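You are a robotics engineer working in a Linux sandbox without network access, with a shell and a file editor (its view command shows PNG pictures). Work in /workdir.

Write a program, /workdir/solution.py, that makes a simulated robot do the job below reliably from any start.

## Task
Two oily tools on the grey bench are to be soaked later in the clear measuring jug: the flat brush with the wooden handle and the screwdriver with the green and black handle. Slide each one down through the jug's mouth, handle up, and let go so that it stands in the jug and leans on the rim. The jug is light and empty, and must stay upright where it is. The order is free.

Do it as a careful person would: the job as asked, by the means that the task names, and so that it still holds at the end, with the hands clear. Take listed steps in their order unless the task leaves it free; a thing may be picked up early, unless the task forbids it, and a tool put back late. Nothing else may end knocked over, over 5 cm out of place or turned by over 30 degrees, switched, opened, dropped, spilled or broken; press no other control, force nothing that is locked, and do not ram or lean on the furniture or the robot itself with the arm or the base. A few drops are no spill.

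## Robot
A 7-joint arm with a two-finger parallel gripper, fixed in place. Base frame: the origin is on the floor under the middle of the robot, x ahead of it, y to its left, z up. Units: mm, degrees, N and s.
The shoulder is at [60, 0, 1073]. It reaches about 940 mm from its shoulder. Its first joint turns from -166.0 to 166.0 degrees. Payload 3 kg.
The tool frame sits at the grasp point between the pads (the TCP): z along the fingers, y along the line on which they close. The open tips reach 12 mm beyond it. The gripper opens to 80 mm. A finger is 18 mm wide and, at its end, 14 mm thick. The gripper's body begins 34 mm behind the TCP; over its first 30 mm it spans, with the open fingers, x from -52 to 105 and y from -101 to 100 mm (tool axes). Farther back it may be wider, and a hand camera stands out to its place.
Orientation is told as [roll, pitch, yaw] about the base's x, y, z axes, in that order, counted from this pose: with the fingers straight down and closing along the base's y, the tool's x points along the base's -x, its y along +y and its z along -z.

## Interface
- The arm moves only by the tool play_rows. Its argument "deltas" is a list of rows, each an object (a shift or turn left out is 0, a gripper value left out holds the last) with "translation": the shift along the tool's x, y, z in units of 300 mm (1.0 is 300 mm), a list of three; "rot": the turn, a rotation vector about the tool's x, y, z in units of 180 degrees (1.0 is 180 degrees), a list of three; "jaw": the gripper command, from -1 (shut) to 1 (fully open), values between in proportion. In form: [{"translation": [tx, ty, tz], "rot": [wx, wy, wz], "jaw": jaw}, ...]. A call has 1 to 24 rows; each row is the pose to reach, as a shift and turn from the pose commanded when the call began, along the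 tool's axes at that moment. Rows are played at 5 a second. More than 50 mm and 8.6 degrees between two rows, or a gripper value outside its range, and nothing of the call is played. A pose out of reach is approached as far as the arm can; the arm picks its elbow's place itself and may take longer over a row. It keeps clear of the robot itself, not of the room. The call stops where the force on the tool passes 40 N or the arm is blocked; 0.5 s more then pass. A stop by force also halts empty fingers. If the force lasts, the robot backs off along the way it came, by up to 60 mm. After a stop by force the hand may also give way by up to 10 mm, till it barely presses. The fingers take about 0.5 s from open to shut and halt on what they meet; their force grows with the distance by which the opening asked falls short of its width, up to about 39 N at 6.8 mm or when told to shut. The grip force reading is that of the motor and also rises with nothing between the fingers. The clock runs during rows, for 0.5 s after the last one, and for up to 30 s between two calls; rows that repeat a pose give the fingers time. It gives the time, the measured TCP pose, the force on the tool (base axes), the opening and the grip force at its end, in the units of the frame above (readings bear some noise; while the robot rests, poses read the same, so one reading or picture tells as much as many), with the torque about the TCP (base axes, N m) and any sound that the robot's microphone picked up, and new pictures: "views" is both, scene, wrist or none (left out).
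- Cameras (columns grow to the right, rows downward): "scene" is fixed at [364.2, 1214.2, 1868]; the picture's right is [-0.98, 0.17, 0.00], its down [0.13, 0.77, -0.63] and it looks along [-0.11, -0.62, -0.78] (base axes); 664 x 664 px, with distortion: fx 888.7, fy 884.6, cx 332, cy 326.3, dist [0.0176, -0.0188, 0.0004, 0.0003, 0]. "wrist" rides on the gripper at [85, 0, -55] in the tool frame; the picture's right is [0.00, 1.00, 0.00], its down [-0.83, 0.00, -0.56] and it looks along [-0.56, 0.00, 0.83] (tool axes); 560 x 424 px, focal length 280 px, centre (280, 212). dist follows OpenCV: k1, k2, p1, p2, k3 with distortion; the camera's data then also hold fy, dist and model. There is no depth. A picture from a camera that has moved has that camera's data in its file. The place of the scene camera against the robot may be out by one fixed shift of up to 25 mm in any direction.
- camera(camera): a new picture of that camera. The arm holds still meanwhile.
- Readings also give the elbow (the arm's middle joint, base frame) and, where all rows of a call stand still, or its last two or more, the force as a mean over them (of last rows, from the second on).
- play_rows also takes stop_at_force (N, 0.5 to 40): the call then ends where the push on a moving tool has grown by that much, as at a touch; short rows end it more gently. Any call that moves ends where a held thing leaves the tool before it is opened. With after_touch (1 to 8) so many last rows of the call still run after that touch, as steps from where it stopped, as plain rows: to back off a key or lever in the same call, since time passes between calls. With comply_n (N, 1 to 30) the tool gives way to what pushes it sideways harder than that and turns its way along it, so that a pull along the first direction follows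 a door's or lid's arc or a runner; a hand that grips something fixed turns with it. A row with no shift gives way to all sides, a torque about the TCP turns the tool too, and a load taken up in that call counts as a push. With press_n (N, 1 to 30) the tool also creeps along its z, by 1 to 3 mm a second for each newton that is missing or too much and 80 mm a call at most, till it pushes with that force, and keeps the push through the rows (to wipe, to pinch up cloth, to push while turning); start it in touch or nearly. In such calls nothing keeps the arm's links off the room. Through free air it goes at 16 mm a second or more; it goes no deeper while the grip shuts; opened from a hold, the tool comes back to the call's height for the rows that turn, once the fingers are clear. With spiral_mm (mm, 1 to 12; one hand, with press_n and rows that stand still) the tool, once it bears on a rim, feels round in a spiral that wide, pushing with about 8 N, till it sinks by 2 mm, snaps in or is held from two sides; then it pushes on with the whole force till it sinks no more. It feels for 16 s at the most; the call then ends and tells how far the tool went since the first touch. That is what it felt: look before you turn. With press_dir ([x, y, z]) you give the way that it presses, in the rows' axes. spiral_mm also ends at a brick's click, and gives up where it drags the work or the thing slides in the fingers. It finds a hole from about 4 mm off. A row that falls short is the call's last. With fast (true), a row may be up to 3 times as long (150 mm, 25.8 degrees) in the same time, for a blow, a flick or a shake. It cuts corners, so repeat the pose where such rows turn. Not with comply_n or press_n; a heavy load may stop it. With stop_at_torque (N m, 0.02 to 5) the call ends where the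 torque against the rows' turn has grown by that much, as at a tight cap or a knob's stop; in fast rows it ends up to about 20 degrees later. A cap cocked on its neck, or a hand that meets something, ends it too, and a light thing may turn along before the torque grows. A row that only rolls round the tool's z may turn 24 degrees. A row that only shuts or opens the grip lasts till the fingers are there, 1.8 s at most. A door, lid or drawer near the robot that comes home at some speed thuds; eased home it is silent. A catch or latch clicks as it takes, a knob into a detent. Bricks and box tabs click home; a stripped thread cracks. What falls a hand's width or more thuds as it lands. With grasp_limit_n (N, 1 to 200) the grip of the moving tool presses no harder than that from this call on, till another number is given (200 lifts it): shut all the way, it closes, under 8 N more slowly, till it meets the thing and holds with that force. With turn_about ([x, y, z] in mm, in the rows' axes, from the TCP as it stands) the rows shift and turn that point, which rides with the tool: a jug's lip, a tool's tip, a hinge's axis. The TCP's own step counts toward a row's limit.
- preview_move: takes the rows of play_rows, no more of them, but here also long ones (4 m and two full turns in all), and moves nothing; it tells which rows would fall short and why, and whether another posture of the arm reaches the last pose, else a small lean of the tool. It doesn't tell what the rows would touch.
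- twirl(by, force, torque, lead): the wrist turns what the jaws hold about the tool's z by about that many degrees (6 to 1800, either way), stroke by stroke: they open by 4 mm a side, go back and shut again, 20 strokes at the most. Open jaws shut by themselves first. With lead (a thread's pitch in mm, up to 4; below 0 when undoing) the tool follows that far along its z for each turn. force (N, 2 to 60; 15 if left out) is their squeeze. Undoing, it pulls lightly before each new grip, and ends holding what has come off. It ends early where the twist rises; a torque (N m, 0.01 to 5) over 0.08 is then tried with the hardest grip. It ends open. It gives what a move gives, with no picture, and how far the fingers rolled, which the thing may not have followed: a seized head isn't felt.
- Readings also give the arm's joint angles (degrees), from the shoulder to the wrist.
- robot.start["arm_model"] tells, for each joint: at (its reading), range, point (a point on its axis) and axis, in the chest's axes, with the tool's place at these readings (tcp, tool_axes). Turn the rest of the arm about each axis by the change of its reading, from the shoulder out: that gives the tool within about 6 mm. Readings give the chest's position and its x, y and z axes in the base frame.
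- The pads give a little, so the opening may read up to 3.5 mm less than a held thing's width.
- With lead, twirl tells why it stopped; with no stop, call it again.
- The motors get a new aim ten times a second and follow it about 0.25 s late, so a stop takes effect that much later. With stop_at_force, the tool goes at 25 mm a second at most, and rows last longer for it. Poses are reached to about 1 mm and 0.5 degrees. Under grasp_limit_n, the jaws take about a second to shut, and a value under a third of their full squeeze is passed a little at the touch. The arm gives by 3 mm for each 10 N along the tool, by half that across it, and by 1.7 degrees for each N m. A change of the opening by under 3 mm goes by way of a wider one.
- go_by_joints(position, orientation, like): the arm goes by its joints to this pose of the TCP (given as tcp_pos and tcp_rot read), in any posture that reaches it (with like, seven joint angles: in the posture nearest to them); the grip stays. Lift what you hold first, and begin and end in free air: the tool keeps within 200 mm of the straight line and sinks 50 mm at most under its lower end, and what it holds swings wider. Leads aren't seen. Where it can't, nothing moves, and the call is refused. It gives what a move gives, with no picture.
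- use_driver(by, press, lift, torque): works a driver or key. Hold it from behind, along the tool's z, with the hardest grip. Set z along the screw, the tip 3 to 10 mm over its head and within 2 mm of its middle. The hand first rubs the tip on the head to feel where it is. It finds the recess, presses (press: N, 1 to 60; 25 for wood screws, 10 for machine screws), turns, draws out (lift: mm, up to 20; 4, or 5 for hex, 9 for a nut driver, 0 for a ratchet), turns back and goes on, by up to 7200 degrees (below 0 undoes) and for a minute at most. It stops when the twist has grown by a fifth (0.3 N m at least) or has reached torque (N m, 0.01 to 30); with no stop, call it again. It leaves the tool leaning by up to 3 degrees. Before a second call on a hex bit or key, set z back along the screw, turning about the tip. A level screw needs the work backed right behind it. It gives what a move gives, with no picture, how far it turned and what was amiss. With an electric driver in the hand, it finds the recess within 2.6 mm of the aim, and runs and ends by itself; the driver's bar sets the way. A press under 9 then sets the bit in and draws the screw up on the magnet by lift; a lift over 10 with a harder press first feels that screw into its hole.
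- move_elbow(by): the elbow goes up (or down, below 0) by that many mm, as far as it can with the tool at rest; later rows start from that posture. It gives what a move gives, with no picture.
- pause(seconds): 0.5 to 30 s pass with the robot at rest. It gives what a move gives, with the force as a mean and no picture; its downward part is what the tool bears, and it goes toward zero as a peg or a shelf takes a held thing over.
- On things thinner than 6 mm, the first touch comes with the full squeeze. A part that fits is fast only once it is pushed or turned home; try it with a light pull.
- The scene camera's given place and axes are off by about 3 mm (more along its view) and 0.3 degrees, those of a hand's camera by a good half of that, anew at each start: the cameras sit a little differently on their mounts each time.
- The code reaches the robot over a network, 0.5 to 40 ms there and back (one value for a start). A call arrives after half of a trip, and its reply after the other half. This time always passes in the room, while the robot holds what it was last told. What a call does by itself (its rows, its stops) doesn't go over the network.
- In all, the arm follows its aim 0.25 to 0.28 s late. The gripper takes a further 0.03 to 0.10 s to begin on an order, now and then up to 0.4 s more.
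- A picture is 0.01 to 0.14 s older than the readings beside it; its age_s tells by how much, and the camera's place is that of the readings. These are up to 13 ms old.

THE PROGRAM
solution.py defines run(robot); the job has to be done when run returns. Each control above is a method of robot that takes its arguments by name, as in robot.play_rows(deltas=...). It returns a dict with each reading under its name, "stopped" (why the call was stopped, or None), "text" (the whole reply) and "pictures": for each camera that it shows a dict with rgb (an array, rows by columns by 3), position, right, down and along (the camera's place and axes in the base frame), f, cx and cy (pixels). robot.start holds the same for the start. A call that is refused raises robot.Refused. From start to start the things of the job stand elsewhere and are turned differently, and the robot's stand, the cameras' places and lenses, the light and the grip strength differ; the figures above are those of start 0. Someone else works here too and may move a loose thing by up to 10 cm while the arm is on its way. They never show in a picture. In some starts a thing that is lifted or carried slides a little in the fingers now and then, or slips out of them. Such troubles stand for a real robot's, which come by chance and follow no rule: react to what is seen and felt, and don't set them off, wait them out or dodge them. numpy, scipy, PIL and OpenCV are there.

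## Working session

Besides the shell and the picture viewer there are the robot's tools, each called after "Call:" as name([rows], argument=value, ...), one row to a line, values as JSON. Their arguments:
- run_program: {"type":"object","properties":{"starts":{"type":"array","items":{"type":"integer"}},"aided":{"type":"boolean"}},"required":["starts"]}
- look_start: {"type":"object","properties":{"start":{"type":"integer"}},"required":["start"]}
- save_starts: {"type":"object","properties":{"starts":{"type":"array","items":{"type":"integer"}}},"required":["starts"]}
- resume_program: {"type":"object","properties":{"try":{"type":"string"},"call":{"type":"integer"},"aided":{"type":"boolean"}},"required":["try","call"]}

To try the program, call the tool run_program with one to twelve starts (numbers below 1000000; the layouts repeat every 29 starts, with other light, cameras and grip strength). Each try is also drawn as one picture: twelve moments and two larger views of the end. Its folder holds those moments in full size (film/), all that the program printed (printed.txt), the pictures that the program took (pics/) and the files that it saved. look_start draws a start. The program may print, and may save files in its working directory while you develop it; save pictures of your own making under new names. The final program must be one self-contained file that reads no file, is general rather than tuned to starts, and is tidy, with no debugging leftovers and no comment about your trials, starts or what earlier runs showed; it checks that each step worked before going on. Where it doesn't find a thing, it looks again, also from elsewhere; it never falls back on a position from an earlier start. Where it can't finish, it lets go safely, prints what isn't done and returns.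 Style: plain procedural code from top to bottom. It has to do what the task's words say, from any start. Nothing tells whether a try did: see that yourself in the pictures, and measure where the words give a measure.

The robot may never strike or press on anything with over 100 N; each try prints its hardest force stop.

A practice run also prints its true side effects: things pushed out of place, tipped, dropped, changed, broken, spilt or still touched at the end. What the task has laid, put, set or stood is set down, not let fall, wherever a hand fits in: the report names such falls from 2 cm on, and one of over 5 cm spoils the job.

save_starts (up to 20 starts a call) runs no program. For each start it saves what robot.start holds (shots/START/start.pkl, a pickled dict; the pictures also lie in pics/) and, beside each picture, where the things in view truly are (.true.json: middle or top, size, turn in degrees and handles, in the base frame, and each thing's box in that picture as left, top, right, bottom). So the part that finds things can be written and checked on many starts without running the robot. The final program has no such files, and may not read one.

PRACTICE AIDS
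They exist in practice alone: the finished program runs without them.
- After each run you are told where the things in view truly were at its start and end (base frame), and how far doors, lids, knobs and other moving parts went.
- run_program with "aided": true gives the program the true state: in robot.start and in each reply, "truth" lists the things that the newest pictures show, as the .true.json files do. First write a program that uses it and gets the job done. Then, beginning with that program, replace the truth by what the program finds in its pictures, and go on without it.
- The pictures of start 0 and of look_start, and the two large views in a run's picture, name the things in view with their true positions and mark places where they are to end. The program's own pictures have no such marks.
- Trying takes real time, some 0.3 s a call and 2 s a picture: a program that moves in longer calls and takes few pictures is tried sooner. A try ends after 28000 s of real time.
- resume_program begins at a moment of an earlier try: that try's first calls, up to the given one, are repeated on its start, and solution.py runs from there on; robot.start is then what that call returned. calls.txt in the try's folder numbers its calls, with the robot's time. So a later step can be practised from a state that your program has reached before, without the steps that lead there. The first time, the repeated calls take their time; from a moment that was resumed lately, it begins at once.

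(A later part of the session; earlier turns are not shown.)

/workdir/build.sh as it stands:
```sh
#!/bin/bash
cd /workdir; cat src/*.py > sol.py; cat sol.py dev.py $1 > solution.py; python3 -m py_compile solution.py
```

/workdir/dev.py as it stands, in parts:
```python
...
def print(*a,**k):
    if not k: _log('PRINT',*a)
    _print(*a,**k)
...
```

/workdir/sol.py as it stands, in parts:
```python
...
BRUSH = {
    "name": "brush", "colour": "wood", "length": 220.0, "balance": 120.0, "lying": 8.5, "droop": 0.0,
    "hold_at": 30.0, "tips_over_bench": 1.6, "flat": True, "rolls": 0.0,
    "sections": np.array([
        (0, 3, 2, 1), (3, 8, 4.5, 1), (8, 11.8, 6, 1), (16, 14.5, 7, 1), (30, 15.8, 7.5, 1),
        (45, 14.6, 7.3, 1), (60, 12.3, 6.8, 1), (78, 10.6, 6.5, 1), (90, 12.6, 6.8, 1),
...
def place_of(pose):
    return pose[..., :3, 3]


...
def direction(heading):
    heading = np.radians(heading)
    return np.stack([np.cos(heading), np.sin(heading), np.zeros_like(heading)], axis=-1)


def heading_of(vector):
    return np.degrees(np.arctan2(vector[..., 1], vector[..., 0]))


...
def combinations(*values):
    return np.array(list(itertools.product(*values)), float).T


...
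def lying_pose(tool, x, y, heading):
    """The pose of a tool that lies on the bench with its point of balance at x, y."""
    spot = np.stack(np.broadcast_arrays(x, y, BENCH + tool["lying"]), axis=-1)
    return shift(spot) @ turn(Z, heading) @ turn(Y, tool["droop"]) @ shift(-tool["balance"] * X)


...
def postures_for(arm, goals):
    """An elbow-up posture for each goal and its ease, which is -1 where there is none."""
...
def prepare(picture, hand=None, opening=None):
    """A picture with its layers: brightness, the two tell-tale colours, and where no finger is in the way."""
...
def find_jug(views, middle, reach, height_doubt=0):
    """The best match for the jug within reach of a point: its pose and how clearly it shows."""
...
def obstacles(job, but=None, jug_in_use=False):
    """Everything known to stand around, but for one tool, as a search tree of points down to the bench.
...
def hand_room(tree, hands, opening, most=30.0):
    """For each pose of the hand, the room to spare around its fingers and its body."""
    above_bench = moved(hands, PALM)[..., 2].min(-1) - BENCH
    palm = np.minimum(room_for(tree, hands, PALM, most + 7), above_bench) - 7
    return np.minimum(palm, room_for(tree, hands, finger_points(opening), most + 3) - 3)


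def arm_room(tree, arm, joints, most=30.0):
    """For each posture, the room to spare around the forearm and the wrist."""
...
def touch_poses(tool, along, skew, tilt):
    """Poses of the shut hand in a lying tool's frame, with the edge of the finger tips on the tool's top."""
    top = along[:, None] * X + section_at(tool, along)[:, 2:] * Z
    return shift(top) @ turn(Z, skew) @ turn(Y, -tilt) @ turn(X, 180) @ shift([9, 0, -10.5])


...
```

View /workdir/runs/039_start417/film.png

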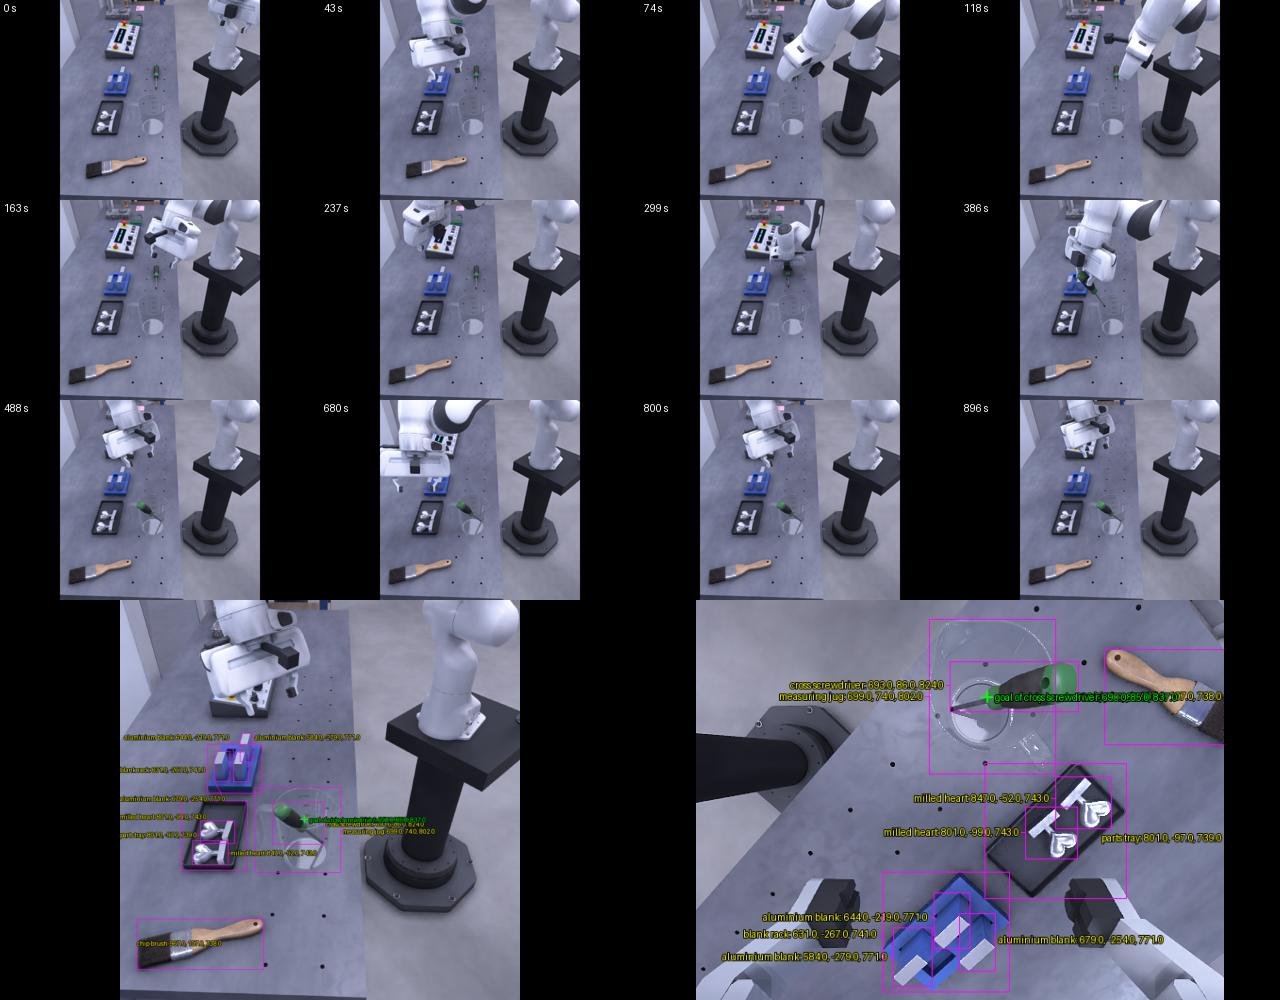

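View /workdir/runs/039_start416/film.png

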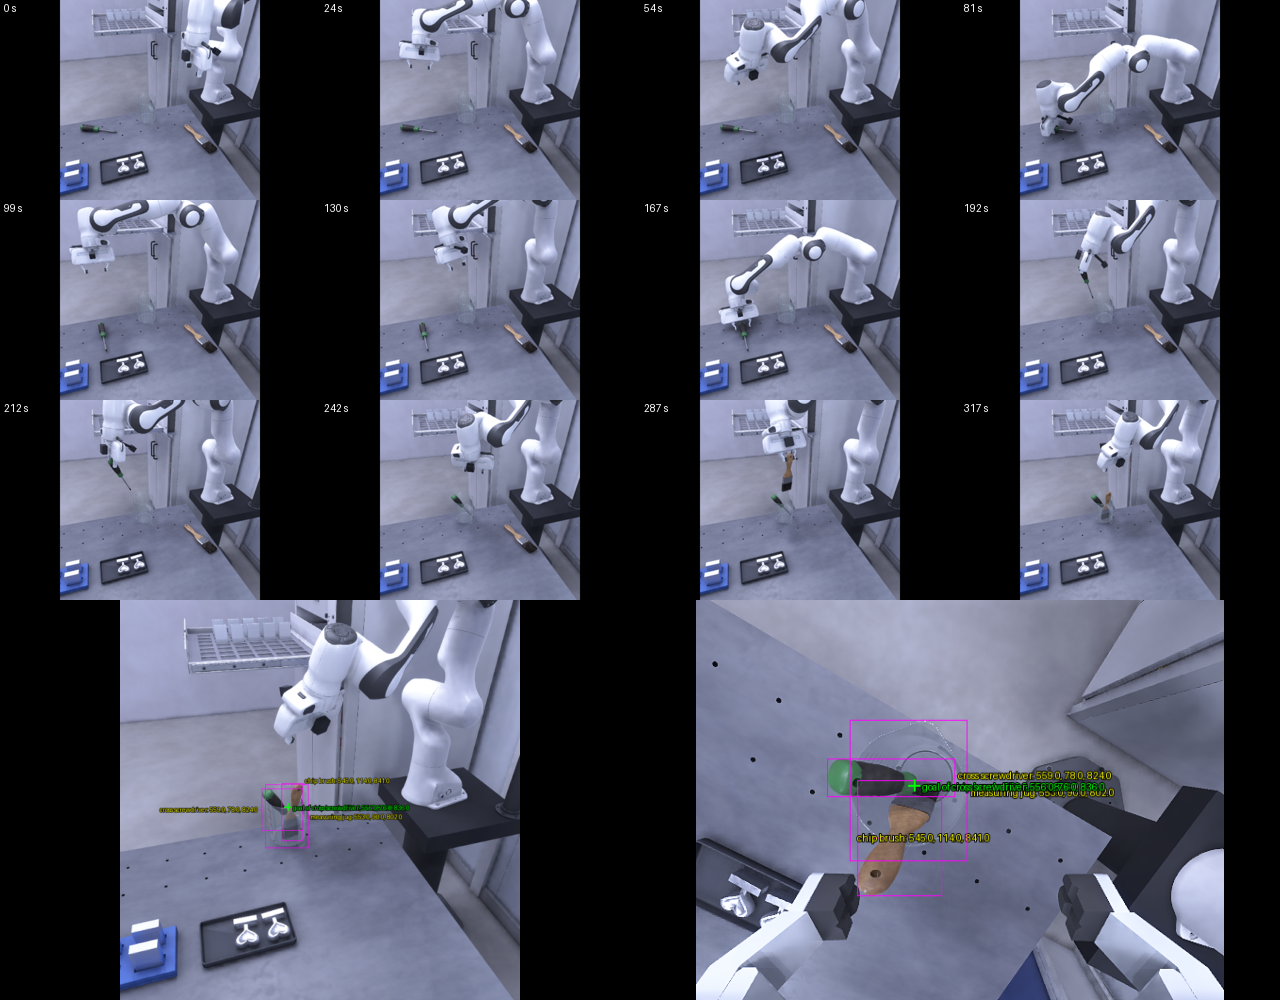

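```bash
cd /workdir && ls runs/039_start417 && head -130 runs/039_start417/calls.txt | cut -c1-170; cat dev.py; cat t_mc.py
```

```text
calls.txt
film
film.png
pics
printed.txt
solution.py
1 5.5 s go_by_joints
2 6.6 s play_rows
3 6.6 s camera
4 8.1 s play_rows
5 9.2 s play_rows
6 9.3 s camera
7 11.0 s play_rows
8 12.1 s play_rows
9 12.1 s camera
10 13.7 s play_rows
11 14.8 s play_rows
12 14.8 s camera
13 22.3 s go_by_joints
14 23.4 s play_rows
15 23.5 s camera
16 25.0 s play_rows
17 25.0 s camera
18 26.5 s play_rows
19 26.6 s camera
20 28.3 s play_rows
21 29.4 s play_rows
22 29.4 s camera
23 37.7 s go_by_joints
24 38.8 s play_rows
25 38.8 s camera
26 40.3 s play_rows
27 40.3 s camera
28 41.9 s play_rows
29 43.0 s play_rows
30 43.0 s camera
31 44.5 s play_rows
32 44.5 s camera
33 56.5 s go_by_joints
34 59.3 s go_by_joints
35 60.6 s play_rows
36 62.3 s play_rows
37 66.4 s play_rows
38 67.5 s play_rows
39 67.6 s camera
40 69.5 s play_rows
41 70.7 s play_rows
42 72.3 s play_rows
43 74.1 s go_by_joints
44 75.2 s play_rows
45 75.2 s camera
46 76.7 s play_rows
47 76.8 s camera
48 78.3 s play_rows
49 78.3 s camera
50 80.0 s play_rows
51 81.1 s play_rows
52 81.1 s camera
53 87.5 s go_by_joints
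54 88.6 s play_rows
55 88.6 s camera
56 90.1 s play_rows
57 90.1 s camera
58 91.7 s play_rows
59 91.7 s camera
60 93.4 s play_rows
61 94.5 s play_rows
62 94.5 s camera
63 102.4 s go_by_joints
64 103.5 s play_rows
65 103.5 s camera
66 105.0 s play_rows
67 105.0 s camera
68 106.6 s play_rows
69 106.6 s camera
70 108.1 s play_rows
71 108.1 s camera
72 118.3 s go_by_joints
73 119.4 s play_rows
74 119.4 s camera
75 120.9 s play_rows
76 120.9 s camera
77 122.5 s play_rows
78 122.5 s camera
79 124.2 s play_rows
80 124.2 s camera
81 130.9 s go_by_joints
82 132.0 s play_rows
83 132.0 s camera
84 133.6 s play_rows
85 133.6 s camera
86 135.1 s play_rows
87 135.1 s camera
88 136.8 s play_rows
89 136.9 s camera
90 143.3 s go_by_joints
91 145.5 s go_by_joints
92 146.6 s play_rows
93 146.6 s camera
94 148.2 s play_rows
95 148.2 s camera
96 149.9 s play_rows
97 149.9 s camera
98 151.4 s play_rows
99 152.5 s play_rows
100 152.6 s camera
101 162.7 s go_by_joints
102 163.8 s play_rows
103 163.8 s camera
104 165.3 s play_rows
105 165.4 s camera
106 166.9 s play_rows
107 166.9 s camera
108 168.4 s play_rows
109 168.4 s camera
110 175.4 s go_by_joints
111 177.7 s go_by_joints
112 178.8 s play_rows
113 178.8 s camera
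114 180.3 s play_rows
115 180.3 s camera
116 181.9 s play_rows
117 181.9 s camera
118 183.4 s play_rows
119 183.4 s camera
120 189.1 s go_by_joints
121 191.3 s go_by_joints
122 192.4 s play_rows
123 192.4 s camera
124 193.9 s play_rows
125 193.9 s camera
126 195.4 s play_rows
127 196.6 s play_rows
128 196.6 s camera
129 198.1 s play_rows
130 199.2 s play_rows


# ================= development wrapper =================
import pickle as _pk, time as _tm, traceback as _tb
_L=open('dev.txt','w'); _D={'views':[], 'truth':None,'t':0,'jobs':[]}
_N={'screwdriver':'cross screwdriver','brush':'chip brush'}
def _log(*a): print('%5.1f'%_D['t'],*a,file=_L,flush=True)
def _r(v,n=0): return np.round(v,n).tolist() if n else np.round(v).astype(int).tolist()
def _ends(tool):
    t=(_D['truth'] or {}).get(_N[tool['name']])
    if not t: return None
    c=np.array(t['centre']); d=c-np.array(t['handles'][0]); d/=length_of(d)
    if t['tilt']==0: d=direction(t['yaw'])
    return c,d
def _err(tool,pose):
    e=_ends(tool)
    if e is None or pose is None: return ''
    c,d=e; m=moved(pose,[tool['length']/2*X])[0]
    return 'err mid %s dir %s'%(_r(pose[:3,:3].T@(m-c),1),_r(np.degrees(pose[:3,:3].T@(-d))[1:],1))
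class _Robot:
    def __init__(s,r): s._r=r; s.start=r.start; s.Refused=r.Refused; s._see(r.start); s.n=0
    def _see(s,x):
        if x.get('truth'):
            new={t['name']:t for t in x['truth']}
            for k in ('cross screwdriver','chip brush','measuring jug'):
                o=_D.setdefault('last',{}).get(k)
                if k in new:
                    if k=='measuring jug' and o and (length_of(np.array(o['centre'])-new[k]['centre'])>1.5 or o['tilt']!=new[k]['tilt']): _log('   JUG MOVED',o['centre'],new[k]['centre'],o['yaw'],new[k]['yaw'],new[k]['tilt'])
                    _D['last'][k]=new[k]
            _D['truth']=new
        _D['t']=x.get('time',_D['t'])
    def __getattr__(s,name):
        def call(**k):
            try: x=getattr(s._r,name)(**k)
            except s.Refused as e: _log('   REFUSED',name,str(e)[:150]); raise
            s._see(x); s.n+=1
            if x.get('stopped'): _log('   stop',s.n,name,x['stopped'][:110],x.get('force'))
            if name=='go_by_joints' and np.abs(np.array(k['like'])-x['joint angles']).max()>12: _log('   posture off',_r(k['like']),_r(x['joint angles']))
            return x
        return call
def _wrap(name,after=None,before=None):
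    if name not in globals(): return
    f=globals()[name]
    def g(*a,**k):
        if before: before(*a,**k)
        t=_tm.process_time(); r=f(*a,**k)
        if after: after(r,_tm.process_time()-t,*a,**k)
        return r
    globals()[name]=g
def _keep(r,t,job):
    _D['views'].append(dict(pic={k:r[k] for k in ('rgb','position','right','down','along','f','cx','cy')},hand=job['hand'],opening=job['opening'],truth=_D['truth'],t=_D['t'],holding=job['holding'] and job['holding']['name'],held=job.get('held'),jug=job['jug']))
_wrap('wrist_view',_keep)
_wrap('scene_view',lambda r,t,job:_D.setdefault('scenes',[]).append(dict(pic={k:v for k,v in r.items() if k not in ('grey','green','wood','open')},t=_D['t'],truth=_D['truth'],joints=job['joints'],jug=job['jug'])))
_wrap('mount_error',lambda r,*a:_log(' mount',_r(r,1)))
def _jug(r,t,views,*a):
    j=(_D['truth'] or {}).get('measuring jug'); e=''
    if j: e='err %s %d'%(_r((place_of(r[0])-np.array(j['centre'])+14.5*direction(j['yaw']))[:2],1),(heading_of(r[0][:3,0])-j['yaw']+180)%360-180)
    _log(' jug v%d n%d %.2f'%(len(_D['views']),len(views),r[1]),_r(place_of(r[0])[:2]),_r(heading_of(r[0][:3,0])),e)
_wrap('find_jug',_jug)
_wrap('find_lying',lambda r,t,v,tool,*a:_log(' lying',tool['name'],'%.2f'%r[1],None if r[0] is None else (_r(place_of(r[0])[:2]),_r(heading_of(r[0][:3,0]))),_err(tool,r[0])))
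_wrap('fit_lying',lambda r,t,v,tool,p:len(v)==1 and 'dist' not in v[0] and _log(' hover v%d'%len(_D['views']),'%.2f'%r[1],'gap %.1f'%gap_between(tool,r[0],p),_err(tool,r[0])))
for _n in ('fit_held','find_held'): _wrap(_n,lambda r,t,v,tool,h,p,_n=_n:_log(' '+_n+' v%d'%len(_D['views']),'%.2f'%r[1],'gap %.1f'%gap_between(tool,r[0],p),'tilt %.1f'%np.degrees(np.arcsin(r[0][2,0])),_r(place_of(np.linalg.inv(r[0])),1),_err(tool,h@r[0])))
_wrap('fit_freely',lambda r,t,v,tool,p:abs(p[2,0])<0.2 and _log(' free %.2f flat %.2f'%(r[1],match_of(windows_on(v,tool,p,12),tool,p)),'raised',_r(moved(r[0],[0*X,100*X])[:,2]-moved(p,[0*X,100*X])[:,2],1),'roll %.0f'%np.degrees(np.arcsin(r[0][2,1])),_err(tool,r[0])))
def _st(r,t,v,tool,jug):
    if r[1]>0.2:
        tip=tip_of(tool,r[0])-place_of(jug); _log(' standing',tool['name'],'%.2f'%r[1],'tip',_r(tip),'lean %.0f to %.0f'%(np.degrees(np.arccos(-r[0][2,0])),heading_of(-r[0][:3,0])),_err(tool,r[0]),'rim %.1f'%distance_to_tool(tool,r[0],moved(jug,JUG_OUTLINE[:120]*[.96,.96,1])).min())
_wrap('find_standing',_st)
def _pi(r,t,job,tree,tool,held,o,sloth=0):
    if sloth:
        _log(' plan',len(o[0]),r and ('tip',_r(tip_of(tool,r['pose'])-place_of(job['jug'])),'lean %.0f to %.0f'%(np.degrees(np.arccos(-r['pose'][2,0])),heading_of(-r['pose'][:3,0])),'hand tilt %.0f'%np.degrees(np.arccos(-(r['pose']@np.linalg.inv(held))[2,2])),*['%s %.1f'%(k,r[k]) for k in ('score','merit','room','ease') if k in r]),'t%.1f'%t)
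_wrap('plan_insertion',_pi)
def _snap(job): _D['jobs'].append({k:(dict(v) if isinstance(v,dict) else v) for k,v in job.items() if k!='robot'})
_wrap('useful_grips',lambda r,t,job,tool:(_snap(job),_log(' grips',_r(r[1][::2],1),'edge %.0f foot %.0f'%(inside_bench(job,balance_point(tool,job['lying'][tool['name']])),footing(job,tool,job['lying'][tool['name']],tool['rolls'])),'t%.1f'%t)))
for _n in ('shift','stroke'): _wrap('plan_'+_n,lambda r,t,job,tool,*a,_n=_n:_log(' '+{'shift':'DRAG','stroke':'STROKE'}[_n],r and (_r(place_of(r['goal'])[:2]),_r(heading_of(r['goal'][:3,0])),'%.1f'%r['score'],'lift',r['lift']),'t%.1f'%t))
_wrap('take_hold',lambda r,t,job,*a:_log(' holding w',job['opening']),lambda job,tool,grip,*a:_log('take',tool['name'],_r(place_of(grip),1),'z',_r(grip[:3,2],2),'D' if grip[0,0]>0 else 'U'))
_wrap('survey',lambda r,t,job,spot:_log('survey',_r(spot[:2]),'v%d'%len(_D['views']),'t%.1f'%t))
_wrap('open_fingers',None,lambda job:_log('open; tip',_r(tip_of(job['holding'],job['hand']@job['held'])-place_of(job['jug']),1)))
def _sl(r,t,job,goal,*a,**k):
    e=length_of(place_of(goal)-place_of(job['hand']))
    if e>3.5: _log('   slide short %.1f'%e,_r(job['joints']))
_wrap('slide',_sl)
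_print=print
def print(*a,**k):
    if not k: _log('PRINT',*a)
    _print(*a,**k)
_run=run
def run(robot):
    t=_tm.process_time()
    try: (globals().get('experiment') or _run)(_Robot(robot))
    except Exception: _log(_tb.format_exc()); raise
    finally:
        _log('cpu %.0f'%(_tm.process_time()-t)); _pk.dump({'views':_D['views'],'jobs':_D['jobs'],'scenes':_D.get('scenes',[])},open('dev.pkl','wb'))
import pickle,sys,glob,os
os.environ['OMP_NUM_THREADS']='1'
from multiprocessing import Pool
import sol
from sol import *
dirs=sorted(glob.glob('runs/02[126]_*'))
def tele(kind):
    def f(job,tool,plan):
        job['lying'][tool['name']]=plan['goal']; job['ev'].append(kind+tool['name'][0]+str(int(plan['lift'])))
    return f
sol.locate_tool=lambda job,tool:None; sol.shift_tool=tele('shift-'); sol.stroke=tele('stroke-')
def scene(seed):
    rng=np.random.default_rng(seed); d=dirs[seed%len(dirs)]
    job=dict(pickle.load(open(d+'/dev.pkl','rb'))['jobs'][-1]); job.update({'jug':None,'lying':{},'standing':{},'holding':None,'failed grips':[],'ev':[]})
    sh=job['arm']['points'][0]*[1,1,0]
    while True:
        p=sh+rng.uniform(440,700)*direction(rng.uniform(-40,80))+BENCH*Z; jug=shift(p)@turn(Z,rng.uniform(0,360))
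        if inside_bench(job,p)>80 and room_for(obstacles(job),jug,JUG_OUTLINE*[1,1,0.05],40)>25: break
    job['jug']=jug
    for tool in (BRUSH,SCREWDRIVER):
        far=rng.random()<(0.7 if tool is BRUSH else 0.25); tree=obstacles(job)
        for n in range(5000):
            p=sh+(rng.uniform(740,885) if far and n<3000 else rng.uniform(300,740))*direction(rng.uniform(-60,90)); pose=lying_pose(tool,p[0],p[1],rng.uniform(0,360))
            if inside_bench(job,moved(pose,[0*X,tool['length']*X])).min()>20 and room_for(tree,pose,tool_points(tool),40)>20: break
        job['lying'][tool['name']]=pose
    return job
def one(seed):
    job=scene(seed); sh=job['arm']['points'][0]
    info=' '.join('%s r%.0f a%.0f h%.0f'%(n[0],length_of((p-sh)[:2]),heading_of(p-sh),h) for n,p,h in [('jug',place_of(job['jug']),0)]+[(t['name'],balance_point(t,job['lying'][t['name']]),heading_of(job['lying'][t['name']][:3,0])) for t in TOOLS])
    try: make_ready(job,BRUSH,for_later=True)
    except Trouble as e: job['ev'].append('[early: %s]'%e)
    job['ev'].append('|')
    try:
        for tool in TOOLS:
            grip,_=make_ready(job,tool); del job['lying'][tool['name']]
            plan=plan_insertion(job,obstacles(job),tool,np.linalg.inv(grip),placements(job,tool))
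            if plan is None: raise Trouble('no insertion')
            h=np.array([heading_of(-plan['pose'][:3,0])])
            job['standing'][tool['name']]=leaning_pose(tool,job['jug'],h,0*h-41,0*h,0*h,0.)[0] if tool is SCREWDRIVER else plan['pose']
        ok=True
    except Trouble as e: job['ev'].append('[%s]'%e); ok=False
    line='%d %s %s :: %s'%(seed,'ok' if ok else 'FAIL',info,' '.join(job['ev'])); print(line,flush=True)
    return ok
if __name__=='__main__':
    seeds=range(int(sys.argv[1]),int(sys.argv[2])) if len(sys.argv)==3 and sys.argv[1]!='l' else list(map(int,sys.argv[2:]))
    R=Pool(2).map(one,seeds,1); print(sum(R),'of',len(R))
```

```bash
cd /workdir && ls -d runs/03[678]_* | tr '\n' ' '; echo; nproc; cat > t_far.py <<'EOF'
import pickle,sys,glob,os
os.environ['OMP_NUM_THREADS']='1'
import sol
from sol import *
def load(layout):
    d=[d for d in sorted(glob.glob('runs/03[678]_*')) if int(d.split('start')[1])%29==layout][-1]
    job=dict(pickle.load(open(d+'/dev.pkl','rb'))['jobs'][0]); job['lying']=dict(job['lying']); job['failed grips']=[]
    return job
if __name__=='__main__':
    job=load(11)
    print(place_of(job['jug']),{k:place_of(v) for k,v in job['lying'].items()})
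    c=np.array([967,107,0])+10*direction(-27.)
    pose=job['lying']['brush']=lying_pose(BRUSH,c[0],c[1],-27.)
    tree=obstacles(job,but=BRUSH); arm=job['arm']
    print(arm['low'],arm['high'])
    for along in (8,14,20,35):
        skew,tilt=combinations(range(0,360,5),range(0,75,5))
        hands=pose@touch_poses(BRUSH,along+0*tilt,skew,tilt)
        joints,ease=postures_for(arm,hands)
        k=np.flatnonzero(ease>-1)
        hr=hand_room(tree,hands[k],0); ar=arm_room(tree,arm,joints[k])
        o=np.argsort(-np.minimum(hr,ar))[:5]
        print(along,len(k))
        for i in o: print('  skew %d tilt %d hand %.0f arm %.0f ease %.1f'%(skew[k[i]],tilt[k[i]],hr[i],ar[i],ease[k[i]]),np.round(joints[k[i]]))
EOF
python3 t_far.py
```

```text
runs/036_start324 runs/036_start325 runs/036_start326 runs/036_start327 runs/036_start328 runs/036_start329 runs/036_start330 runs/036_start331 runs/036_start332 runs/036_start351 runs/037_start333 runs/037_start334 runs/037_start335 runs/037_start336 runs/037_start337 runs/037_start338 runs/037_start339 runs/037_start340 runs/037_start341 runs/037_start342 runs/038_start343 runs/038_start344 runs/038_start345 runs/038_start346 runs/038_start347 runs/038_start348 runs/038_start349 runs/038_start350 runs/038_start352 
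2
[690.54757955  86.03705584 730.        ] {'screwdriver': array([ 369.5563705 , -244.34821739,  748.59549485]), 'brush': array([817.0007654 , 192.10738366, 738.5       ])}
[-164.  -99. -164.    6. -164.  -33. -209.] [164.  99. 164. 174. 164. 179. 119.]
8 266
  skew 335 tilt 55 hand 6 arm 3 ease 17.6 [ 23.  81. -10.  42. -55.  54. -72.]
  skew 335 tilt 30 hand 18 arm 3 ease 6.8 [ 17.  84.  -7.  33. -26.  56. -97.]
  skew 345 tilt 20 hand 12 arm 2 ease 3.9 [  15.   84.   -4.   31.  -15.   55. -116.]
  skew 340 tilt 25 hand 12 arm 2 ease 11.7 [  16.   82.   -5.   36.  -22.   53. -106.]
  skew 350 tilt 20 hand 12 arm 1 ease 16.2 [  14.   80.   -4.   39.  -16.   50. -120.]
14 255
  skew 335 tilt 60 hand 0 arm 1 ease 12.4 [ 23.  85. -11.  36. -59.  58. -70.]
  skew 335 tilt 55 hand 7 arm -0 ease 14.8 [ 23.  84. -10.  38. -55.  55. -74.]
  skew 335 tilt 50 hand 13 arm -2 ease 15.5 [ 22.  83. -10.  38. -49.  54. -78.]
  skew 335 tilt 35 hand 21 arm -2 ease 1.7 [ 18.  86.  -9.  29. -29.  56. -94.]
  skew 355 tilt 20 hand 20 arm -2 ease 13.8 [  14.   81.   -3.   37.  -15.   49. -126.]
20 230
  skew 345 tilt 25 hand 16 arm -6 ease -0.4 [  17.   87.  -12.   28.  -12.   53. -114.]
  skew 0 tilt 20 hand 30 arm -7 ease 9.5 [  13.   83.   -3.   34.  -13.   48. -133.]
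  skew 335 tilt 55 hand 7 arm -7 ease 4.2 [ 22.  88. -11.  31. -52.  57. -77.]
  skew 335 tilt 50 hand 13 arm -7 ease 4.8 [ 21.  87. -11.  31. -46.  56. -81.]
  skew 335 tilt 40 hand 23 arm -8 ease -0.2 [ 22.  88. -20.  28. -23.  55. -93.]
35 187
  skew 340 tilt 65 hand -7 arm -21 ease 1.1 [ 22.  91. -13.  29. -63.  55. -71.]
  skew 340 tilt 55 hand 7 arm -22 ease 6.0 [ 21.  87. -12.  32. -53.  51. -79.]
  skew 340 tilt 50 hand 14 arm -22 ease 2.9 [ 20.  88. -12.  30. -46.  51. -85.]
  skew 340 tilt 60 hand 1 arm -22 ease 5.5 [ 21.  88. -12.  32. -59.  52. -74.]
  skew 5 tilt 25 hand 30 arm -23 ease 13.3 [  13.   82.   -4.   37.  -16.   41. -135.]
```

```bash
cd /workdir && sed -n 95,140p runs/039_start416/calls.txt | tr '\n' ';'; ls runs/039_start416/pics | wc -l;  ls runs/039_start416/pics | tr '\n' ' ' | cut -c1-1800
```

```text
95 164.8 s play_rows;96 166.6 s play_rows;97 167.9 s play_rows;98 167.9 s camera;99 171.7 s play_rows;100 171.7 s camera;101 175.4 s go_by_joints;102 175.4 s camera;103 176.8 s play_rows;104 176.8 s camera;105 180.6 s play_rows;106 180.6 s camera;107 180.9 s camera;108 185.3 s play_rows;109 185.3 s camera;110 187.9 s play_rows;111 189.7 s play_rows;112 192.2 s play_rows;113 194.5 s play_rows;114 196.6 s go_by_joints;115 197.7 s play_rows;116 197.8 s camera;117 199.3 s play_rows;118 199.3 s camera;119 199.6 s camera;120 202.3 s go_by_joints;121 202.3 s camera;122 203.6 s play_rows;123 203.7 s camera;124 205.6 s go_by_joints;125 206.8 s play_rows;126 206.8 s camera;127 208.3 s play_rows;128 208.4 s camera;129 208.6 s camera;130 211.0 s go_by_joints;131 211.1 s camera;132 212.4 s play_rows;133 212.4 s camera;134 216.2 s play_rows;135 216.2 s camera;136 216.5 s camera;137 220.8 s play_rows;138 220.9 s camera;139 225.3 s play_rows;140 228.6 s play_rows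;150
000_scene.json 000_scene.png 000_wrist.json 000_wrist.png 004_wrist.json 004_wrist.png 006_wrist.json 006_wrist.png 008_wrist.json 008_wrist.png 010_wrist.json 010_wrist.png 014_wrist.json 014_wrist.png 016_wrist.json 016_wrist.png 018_wrist.json 018_wrist.png 021_wrist.json 021_wrist.png 025_wrist.json 025_wrist.png 027_wrist.json 027_wrist.png 029_wrist.json 029_wrist.png 032_wrist.json 032_wrist.png 037_wrist.json 037_wrist.png 039_wrist.json 039_wrist.png 042_wrist.json 042_wrist.png 044_wrist.json 044_wrist.png 051_wrist.json 051_wrist.png 066_wrist.json 066_wrist.png 068_wrist.json 068_wrist.png 070_wrist.json 070_wrist.png 073_wrist.json 073_wrist.png 078_wrist.json 078_wrist.png 083_wrist.json 083_wrist.png 091_wrist.json 091_wrist.png 093_wrist.json 093_wrist.png 095_wrist.json 095_wrist.png 097_wrist.json 097_wrist.png 101_wrist.json 101_wrist.png 103_wrist.json 103_wrist.png 106_wrist.json 106_wrist.png 108_wrist.json 108_wrist.png 113_wrist.json 113_wrist.png 118_wrist.json 118_wrist.png 120_wrist.json 120_wrist.png 123_wrist.json 123_wrist.png 125_scene.json 125_scene.png 127_scene.json 127_scene.png 128_wrist.json 128_wrist.png 130_wrist.json 130_wrist.png 138_wrist.json 138_wrist.png 140_wrist.json 140_wrist.png 141_wrist.json 141_wrist.png 143_wrist.json 143_wrist.png 146_scene.json 146_scene.png 149_wrist.json 149_wrist.png 151_wrist.json 151_wrist.png 152_wrist.json 152_wrist.png 154_wrist.json 154_wrist.png 156_scene.json 156_scene.png 158_scene.json 158_scene.png 159_wrist.json 159_wrist.png 161_wrist.json 161_wrist.png 171_wrist.json 171_wrist.png 173_wrist.json 173_wrist.png 176_wrist.json 176_wrist.png 178_wrist.json 178_wrist.png 181_wrist.json 181_wrist.png 183_wrist.json 183_wrist.png 185_wrist.json 185_wrist.png 188_wrist.json 188_wrist.png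 19
```

```bash
cd /workdir && python3 - <<'EOF'
import cv2,numpy as np,glob,json
d='runs/039_start416/pics/'
fs=[f for f in sorted(glob.glob(d+'*_wrist.png')) if 118<=int(f.split('/')[-1][:3])<=171]
print([f[-13:-10] for f in fs])
ims=[]
for f in fs[:15]:
    im=cv2.imread(f); cv2.putText(im,f[-13:-10],(5,25),0,0.9,(0,255,255),2); ims.append(cv2.resize(im,(420,318),interpolation=cv2.INTER_AREA))
while len(ims)%4: ims.append(0*ims[0])
cv2.imwrite('v416.png',np.vstack([np.hstack(ims[i:i+4]) for i in range(0,len(ims),4)]))
EOF
```

```text
['118', '120', '123', '128', '130', '138', '140', '141', '143', '149', '151', '152', '154', '159', '161', '171']
```

View /workdir/v416.png

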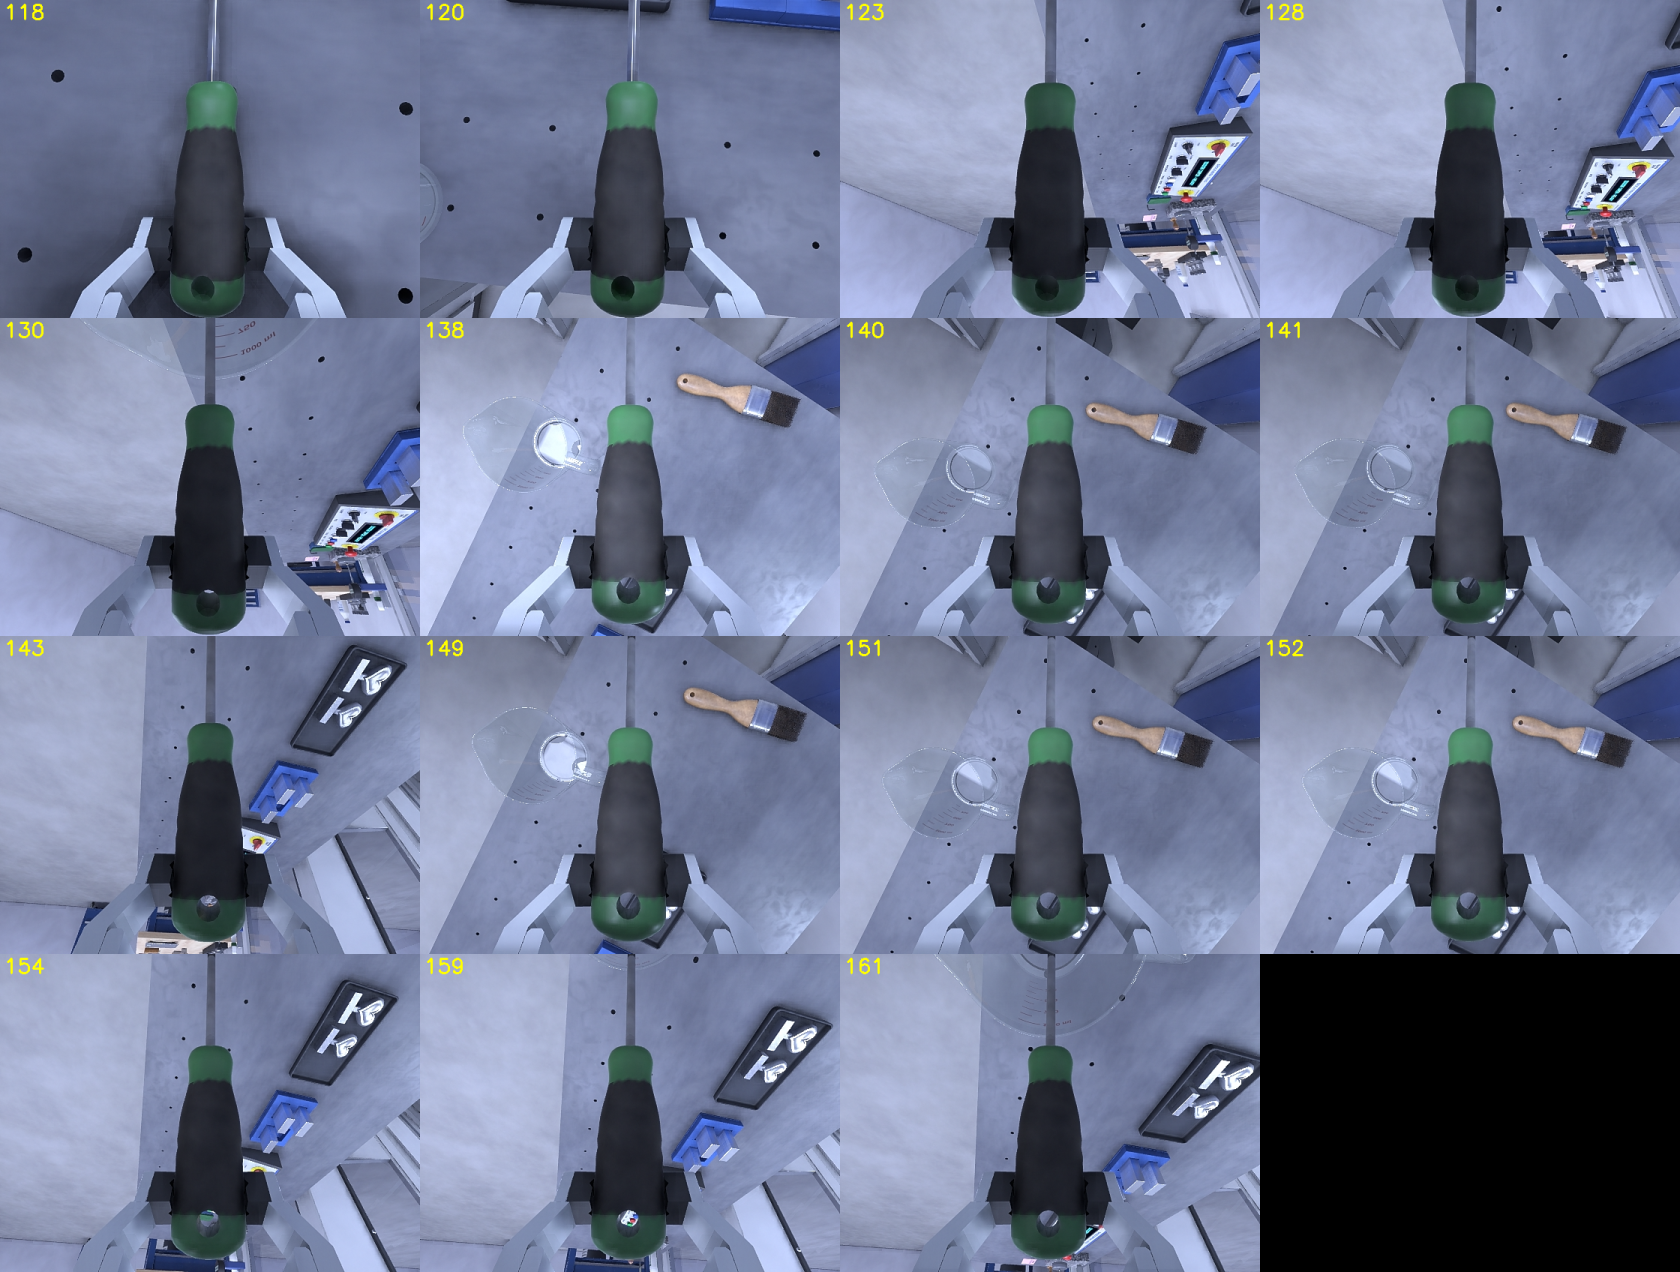

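```bash
cd /workdir && cp sol.py sol_v039.py && rm -rf src_bak_039 && cp -r src src_bak_039 && ./build.sh && tail -3 solution.py
```

```text
    except Exception: _log(_tb.format_exc()); raise
    finally:
        _log('cpu %.0f'%(_tm.process_time()-t)); _pk.dump({'views':_D['views'],'jobs':_D['jobs'],'scenes':_D.get('scenes',[])},open('dev.pkl','wb'))
```

Call:
run_program(starts=[416], aided=true)

```text
start 416: the program ran to its end; ended at 263 s after 164 calls; force stops 0; side effects: none; picture: runs/040_start416/film.png
truly, at the start (base frame, mm): chip brush middle [318.0, 322.0, 738.0], turned 105.0 degrees; measuring jug middle [540.0, 98.0, 802.0], turned 96.0 degrees; cross screwdriver middle [818.0, 116.0, 745.0], turned 156.0 degrees
truly, at the end (base frame, mm): chip brush middle [550.0, 122.0, 841.0], turned -104.0 degrees; measuring jug middle [540.0, 98.0, 802.0], turned 96.0 degrees; cross screwdriver middle [546.0, 82.0, 824.0], turned 163.0 degrees
Trouble: the screwdriver no longer lies where it lay.
Both tools stand in the jug.
```

```bash
cd /workdir && cat runs/040_start416/dev.txt | cut -c1-190
```

```text
  0.0  mount [0.0, 0.0, -0.3]
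  0.0  lying screwdriver 0.85 ([918, 58], 154) err mid [-13.0, 7.7, -3.4] dir [-2.5, -3.5]
  0.0  lying brush 0.93 ([346, 207], 105) err mid [-8.6, 1.6, 0.5] dir [-0.3, 0.0]
  0.0  jug v0 n1 0.44 [546, 88] 105 err [4.1, 4.4] 9
 10.2 survey [546, 88] v4 t3.8
 10.2  jug v4 n4 0.54 [542, 83] 95 err [0.6, -1.0] -1
 21.3 survey [853, 90] v8 t3.8
 21.3  lying screwdriver 0.81 ([913, 73], 156) err mid [-2.0, 0.6, -2.8] dir [-0.2, -3.5]
 21.3  free 0.88 flat 0.81 raised [-9.4, -2.0] roll -0 err mid [-4.3, 0.3, -4.4] dir [0.2, 0.8]
 34.0 survey [316, 323] v12 t3.5
 34.0  lying brush 0.92 ([347, 213], 105) err mid [-3.2, -0.2, 0.5] dir [-0.4, 0.0]
 34.0  free 0.92 flat 0.92 raised [4.3, -0.4] roll -1 err mid [-3.2, -0.2, -0.5] dir [-0.4, -2.7]
 34.0  grips [41.6, 40.6, 32.4, 30.3, 25.9, 34.1, 32.5] edge 73 foot 61 t2.2
 49.8 survey [847, 102] v16 t3.6
 49.8  lying screwdriver 0.79 ([911, 73], 155) err mid [-0.7, 0.1, -2.7] dir [-0.5, -3.5]
 49.8  free 0.86 flat 0.79 raised [-11.8, -1.8] roll -0 err mid [-1.8, -0.1, -4.2] dir [-0.1, 2.2]
 49.8  grips [40.7, 39.3, 33.6, 31.3, 33.3, 32.3] edge 102 foot -53 t2.4
 49.8  DRAG ([808, 77], 95, '143.5', 'lift', 3.0) t1.0
 49.8 take screwdriver [83.9, 0.0, 1.3] z [0.06, -0.0, -1.0] D
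 67.0  hover v17 0.00 gap 0.0 err mid [-65.9, 73.6, -6.7] dir [4.5, -3.5]
 67.0 PRINT Trouble: the screwdriver no longer lies where it lay.
 78.2 survey [542, 83] v21 t3.4
 78.2  jug v21 n4 0.61 [542, 83] 95 err [0.6, -0.3] -1
 90.6 survey [846, 103] v25 t3.5
 90.6  lying screwdriver 0.79 ([879, 159], 151) err mid [-1.5, 0.1, -2.7] dir [-0.3, -3.5]
 90.6  free 0.83 flat 0.79 raised [-5.1, -7.2] roll -0 err mid [-0.8, -1.3, -9.9] dir [-0.6, -4.7]
 90.6  grips [40.7, 39.3, 33.7, 30.9, 33.3, 32.4] edge 193 foot 40 t2.5
 90.6  DRAG ([817, 78], 91, '125.2', 'lift', 3.0) t1.0
 90.6 take screwdriver [83.9, 0.0, 1.3] z [0.06, -0.0, -1.0] D
108.2  hover v26 0.87 gap 1.5 err mid [-3.0, 0.3, -2.8] dir [-0.2, -3.5]
114.1  holding w 26.5
120.3 open; tip [273.1, 196.8, 6.6]
132.3 survey [817, 148] v30 t3.9
132.3  lying screwdriver 0.81 ([818, 74], 91) err mid [-3.8, -0.1, -2.9] dir [-0.1, -3.5]
132.3  free 0.86 flat 0.81 raised [-13.1, -1.4] roll -0 err mid [-3.9, -0.3, -3.6] dir [0.2, 3.2]
132.3  grips [40.7, 39.3, 33.7, 30.9, 33.3, 32.4] edge 145 foot 98 t2.7
132.3 take screwdriver [26.0, 0.0, 0.8] z [0.69, -0.0, -0.73] D
145.0  hover v31 0.79 gap 1.8 err mid [-2.4, 0.6, -2.8] dir [-0.4, -3.5]
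150.7  holding w 32.6
150.7  find_held v32 0.90 gap 5.6 tilt 40.7 [26.4, 0.0, 5.1] err mid [-3.1, 0.6, -3.8] dir [0.5, -0.9]
154.3  find_held v33 0.93 gap 0.7 tilt 40.7 [27.0, 0.0, 5.6] err mid [-3.2, 0.8, -5.0] dir [0.5, -0.9]
154.3  plan 480 ('tip', [-23, 6, 5], 'lean 23 to -15', 'hand tilt 24', 'score 40.7') t0.5
158.1  find_held v34 0.93 gap 1.4 tilt 40.7 [26.9, 0.0, 6.4] err mid [-3.3, 0.2, -4.0] dir [-0.3, -0.2]
159.4  jug v34 n1 0.41 [544, 80] 95 err [2.3, -3.3] -1
163.2  jug v34 n1 0.39 [544, 80] 95 err [2.3, -3.3] -1
163.2  find_held v35 0.93 gap 2.4 tilt 41.2 [26.9, 0.0, 6.0] err mid [-3.6, 0.7, -3.8] dir [0.9, -0.2]
167.9  find_held v36 0.93 gap 3.0 tilt 41.4 [26.7, 0.0, 6.1] err mid [-2.9, 0.7, -4.4] dir [0.5, -0.3]
175.3    stop 106 play_rows stopped in row 13: the force on the tool changed by as much as was asked; the commanded pose now lies on the r [1.2, 0.7, 0.6]
175.3    slide short 11.0 [12, 9, -8, 142, -44, 9, 62]
175.3 open; tip [-22.5, 6.0, 8.1]
191.3 survey [542, 83] v40 t4.0
191.3  jug v40 n4 0.48 [541, 82] 100 err [-0.4, -1.6] 4
191.3  standing screwdriver 0.91 tip [-37, 12, 1] lean 29 to -17 err mid [0.9, 0.4, -7.4] dir [-0.8, -5.7] rim -2.7
203.0 survey [317, 329] v44 t4.3
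203.0  lying brush 0.93 ([347, 212], 105) err mid [-3.6, -0.3, 0.5] dir [-0.4, 0.0]
203.0  free 0.94 flat 0.93 raised [3.8, 0.8] roll -2 err mid [-3.8, -0.4, 0.8] dir [-0.4, -1.8]
203.0  grips [33.1, 28.3, 26.6, 24.9, 23.1, 20.9, 19.1] edge 71 foot 60 t1.5
203.0 take brush [30.0, 0.0, 8.1] z [0.64, -0.0, -0.77] D
216.1  hover v45 0.95 gap 1.4 err mid [-4.3, 0.6, 0.5] dir [-0.5, 0.0]
221.6  holding w 30.6
221.6  find_held v46 0.97 gap 7.0 tilt 42.9 [27.7, -0.0, 4.9] err mid [-2.5, 1.1, -0.2] dir [1.0, -2.7]
225.2  find_held v47 0.93 gap 1.2 tilt 43.4 [27.1, -0.0, 4.5] err mid [-2.1, 0.9, -0.9] dir [0.2, -4.2]
225.2  plan 56 ('tip', [3, 12, 6], 'lean 13 to 75', 'hand tilt 37', 'score 33.1') t0.1
231.3  find_held v48 0.91 gap 2.5 tilt 43.6 [27.9, -0.0, 5.4] err mid [-2.9, 1.1, -1.8] dir [1.1, -3.6]
232.7  jug v48 n1 0.40 [544, 81] 95 err [2.3, -3.1] -1
236.3  jug v48 n1 0.37 [544, 81] 95 err [2.3, -3.1] -1
236.3  find_held v49 0.90 gap 1.0 tilt 42.9 [28.3, -0.0, 5.7] err mid [-2.8, 0.3, -1.2] dir [0.1, -2.9]
240.7  find_held v50 0.90 gap 5.3 tilt 44.7 [26.9, -0.0, 4.5] err mid [-1.4, 0.3, -1.8] dir [0.5, -4.3]
247.4    stop 151 play_rows stopped in row 10: the force on the tool changed by as much as was asked; the commanded pose now lies on the r [-0.5, 0.4, -0.2]
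247.4    slide short 12.3 [7, 5, 2, 139, 64, 38, -119]
247.4 open; tip [3.4, 12.5, 9.8]
262.7 survey [541, 82] v54 t3.9
262.7  jug v54 n4 0.39 [541, 84] 100 err [-0.4, -0.0] 4
262.7  standing screwdriver 0.91 tip [-39, 12, 1] lean 30 to -17 err mid [1.5, -0.8, -6.7] dir [-0.7, -5.2] rim -3.1
262.7  standing brush 0.97 tip [0, 11, 11] lean 16 to 74 err mid [-5.4, -0.8, 0.4] dir [-0.7, 0.2] rim 0.5
262.7 PRINT Both tools stand in the jug.
262.7 cpu 67
```

```bash
cd /workdir && cat runs/039_start416/pics/138_wrist.json; echo; python3 - <<'EOF'
import cv2,json,glob
from sol import *
d='runs/039_start416/pics/'
def pic(n,c='wrist'):
    j=json.load(open(d+'%03d_%s.json'%(n,c))); 
    j={k:(np.array(v) if isinstance(v,list) else v) for k,v in j.items()}
    j['rgb']=cv2.imread(d+'%03d_%s.png'%(n,c))[...,::-1].copy()
    return j
print(pic(4).keys())
for ns in ([4,6,8,10],[66,68,70,73],[78],[83],[91,93,95,97],[138,140],[149,151],[171,173,176,178]):
    try:
        v=[prepare(pic(n)) for n in ns]
        j,c=find_jug(v,np.array([542,83,730.]),100); print(ns,np.round(place_of(j),1),round(float(heading_of(j[:3,0]))),round(c,2))
    except Exception as e: print(ns,e)
for n in (0,125,127,146,156,158):
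    j,c=find_jug([prepare(pic(n,'scene'))],np.array([542,83,730.]),150,30); print('scene',n,np.round(place_of(j),1),round(c,2))
EOF
sed -n 28,95p runs/039_start416/calls.txt | tr '\n' ';'
```

```text
{"position": [478.9, 191.4, 1139.0], "right": [-0.4992, 0.8664, -0.0018], "down": [0.8525, 0.4915, 0.1778], "along": [0.155, 0.0872, -0.984], "f": 280.4, "cx": 280.0, "cy": 212.0, "age_s": 0.112}
dict_keys(['position', 'right', 'down', 'along', 'f', 'cx', 'cy', 'age_s', 'rgb'])
[4, 6, 8, 10] [542.  83. 730.] 95 0.56
[66, 68, 70, 73] [542.  83. 730.] 100 0.48
[78] [368.7 -90.3 730. ] 0 0.0
[83] [368.7 -90.3 730. ] 0 0.0
[91, 93, 95, 97] [542.   82.3 730. ] 100 0.56
[138, 140] [556.1  75.9 730. ] 100 0.41
[149, 151] [555.4  76.6 730. ] 100 0.44
[171, 173, 176, 178] [555.4  76.6 730. ] 105 0.47
scene 0 [545.4  88.2 742. ] 0.44
scene 125 [543.7  80.7 736. ] 0.42
scene 127 [543.7  80.7 736. ] 0.39
scene 146 [559.7  80.9 742. ] 0.42
scene 156 [559.3  80.9 742. ] 0.43
scene 158 [558.1  72.9 736. ] 0.43
28 47.2 s go_by_joints;29 49.4 s go_by_joints;30 50.5 s play_rows;31 50.6 s camera;32 52.1 s play_rows;33 52.2 s camera;34 53.7 s play_rows;35 53.7 s camera;36 55.5 s play_rows;37 55.5 s camera;38 67.8 s go_by_joints;39 70.0 s go_by_joints;40 71.4 s play_rows;41 75.5 s play_rows;42 75.5 s camera;43 77.9 s play_rows;44 80.1 s play_rows;45 81.4 s play_rows;46 82.5 s play_rows;47 86.1 s play_rows;48 87.3 s play_rows;49 88.7 s play_rows;50 90.6 s play_rows;51 92.0 s play_rows;52 93.4 s go_by_joints;53 94.5 s play_rows;54 94.6 s camera;55 96.1 s play_rows;56 96.1 s camera;57 97.7 s play_rows;58 97.7 s camera;59 99.3 s play_rows;60 99.3 s camera;61 108.5 s go_by_joints;62 109.9 s play_rows;63 114.0 s play_rows;64 114.0 s camera;65 116.6 s play_rows;66 118.4 s play_rows;67 119.7 s play_rows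;68 119.7 s camera;69 122.8 s play_rows;70 124.7 s play_rows;71 126.3 s play_rows;72 128.5 s go_by_joints;73 129.6 s play_rows;74 129.6 s camera;75 131.2 s play_rows;76 131.2 s camera;77 132.8 s play_rows;78 132.8 s camera;79 134.6 s play_rows;80 134.6 s camera;81 141.5 s go_by_joints;82 142.6 s play_rows;83 142.6 s camera;84 144.2 s play_rows;85 144.2 s camera;86 145.9 s play_rows;87 147.0 s play_rows;88 147.1 s camera;89 148.6 s play_rows;90 148.6 s camera;91 156.8 s go_by_joints;92 158.1 s play_rows;93 162.2 s play_rows;94 162.3 s camera;95 164.8 s play_rows;
```

```bash
cd /workdir && cat > solution.py <<'EOF'
def run(robot):
    print({k:v for k,v in robot.start.items() if k in ('time','tcp_pos','tcp_rot','force','stopped','width','joint angles')})
    for cam in ('wrist','scene'):
        r=robot.camera(camera=cam)
        for t in r.get('truth',[]):
            if t['name'] in ('cross screwdriver','measuring jug'): print(cam,{k:t[k] for k in ('name','centre','yaw','tilt','handles') if k in t})
EOF
```

```text
(no output)
```

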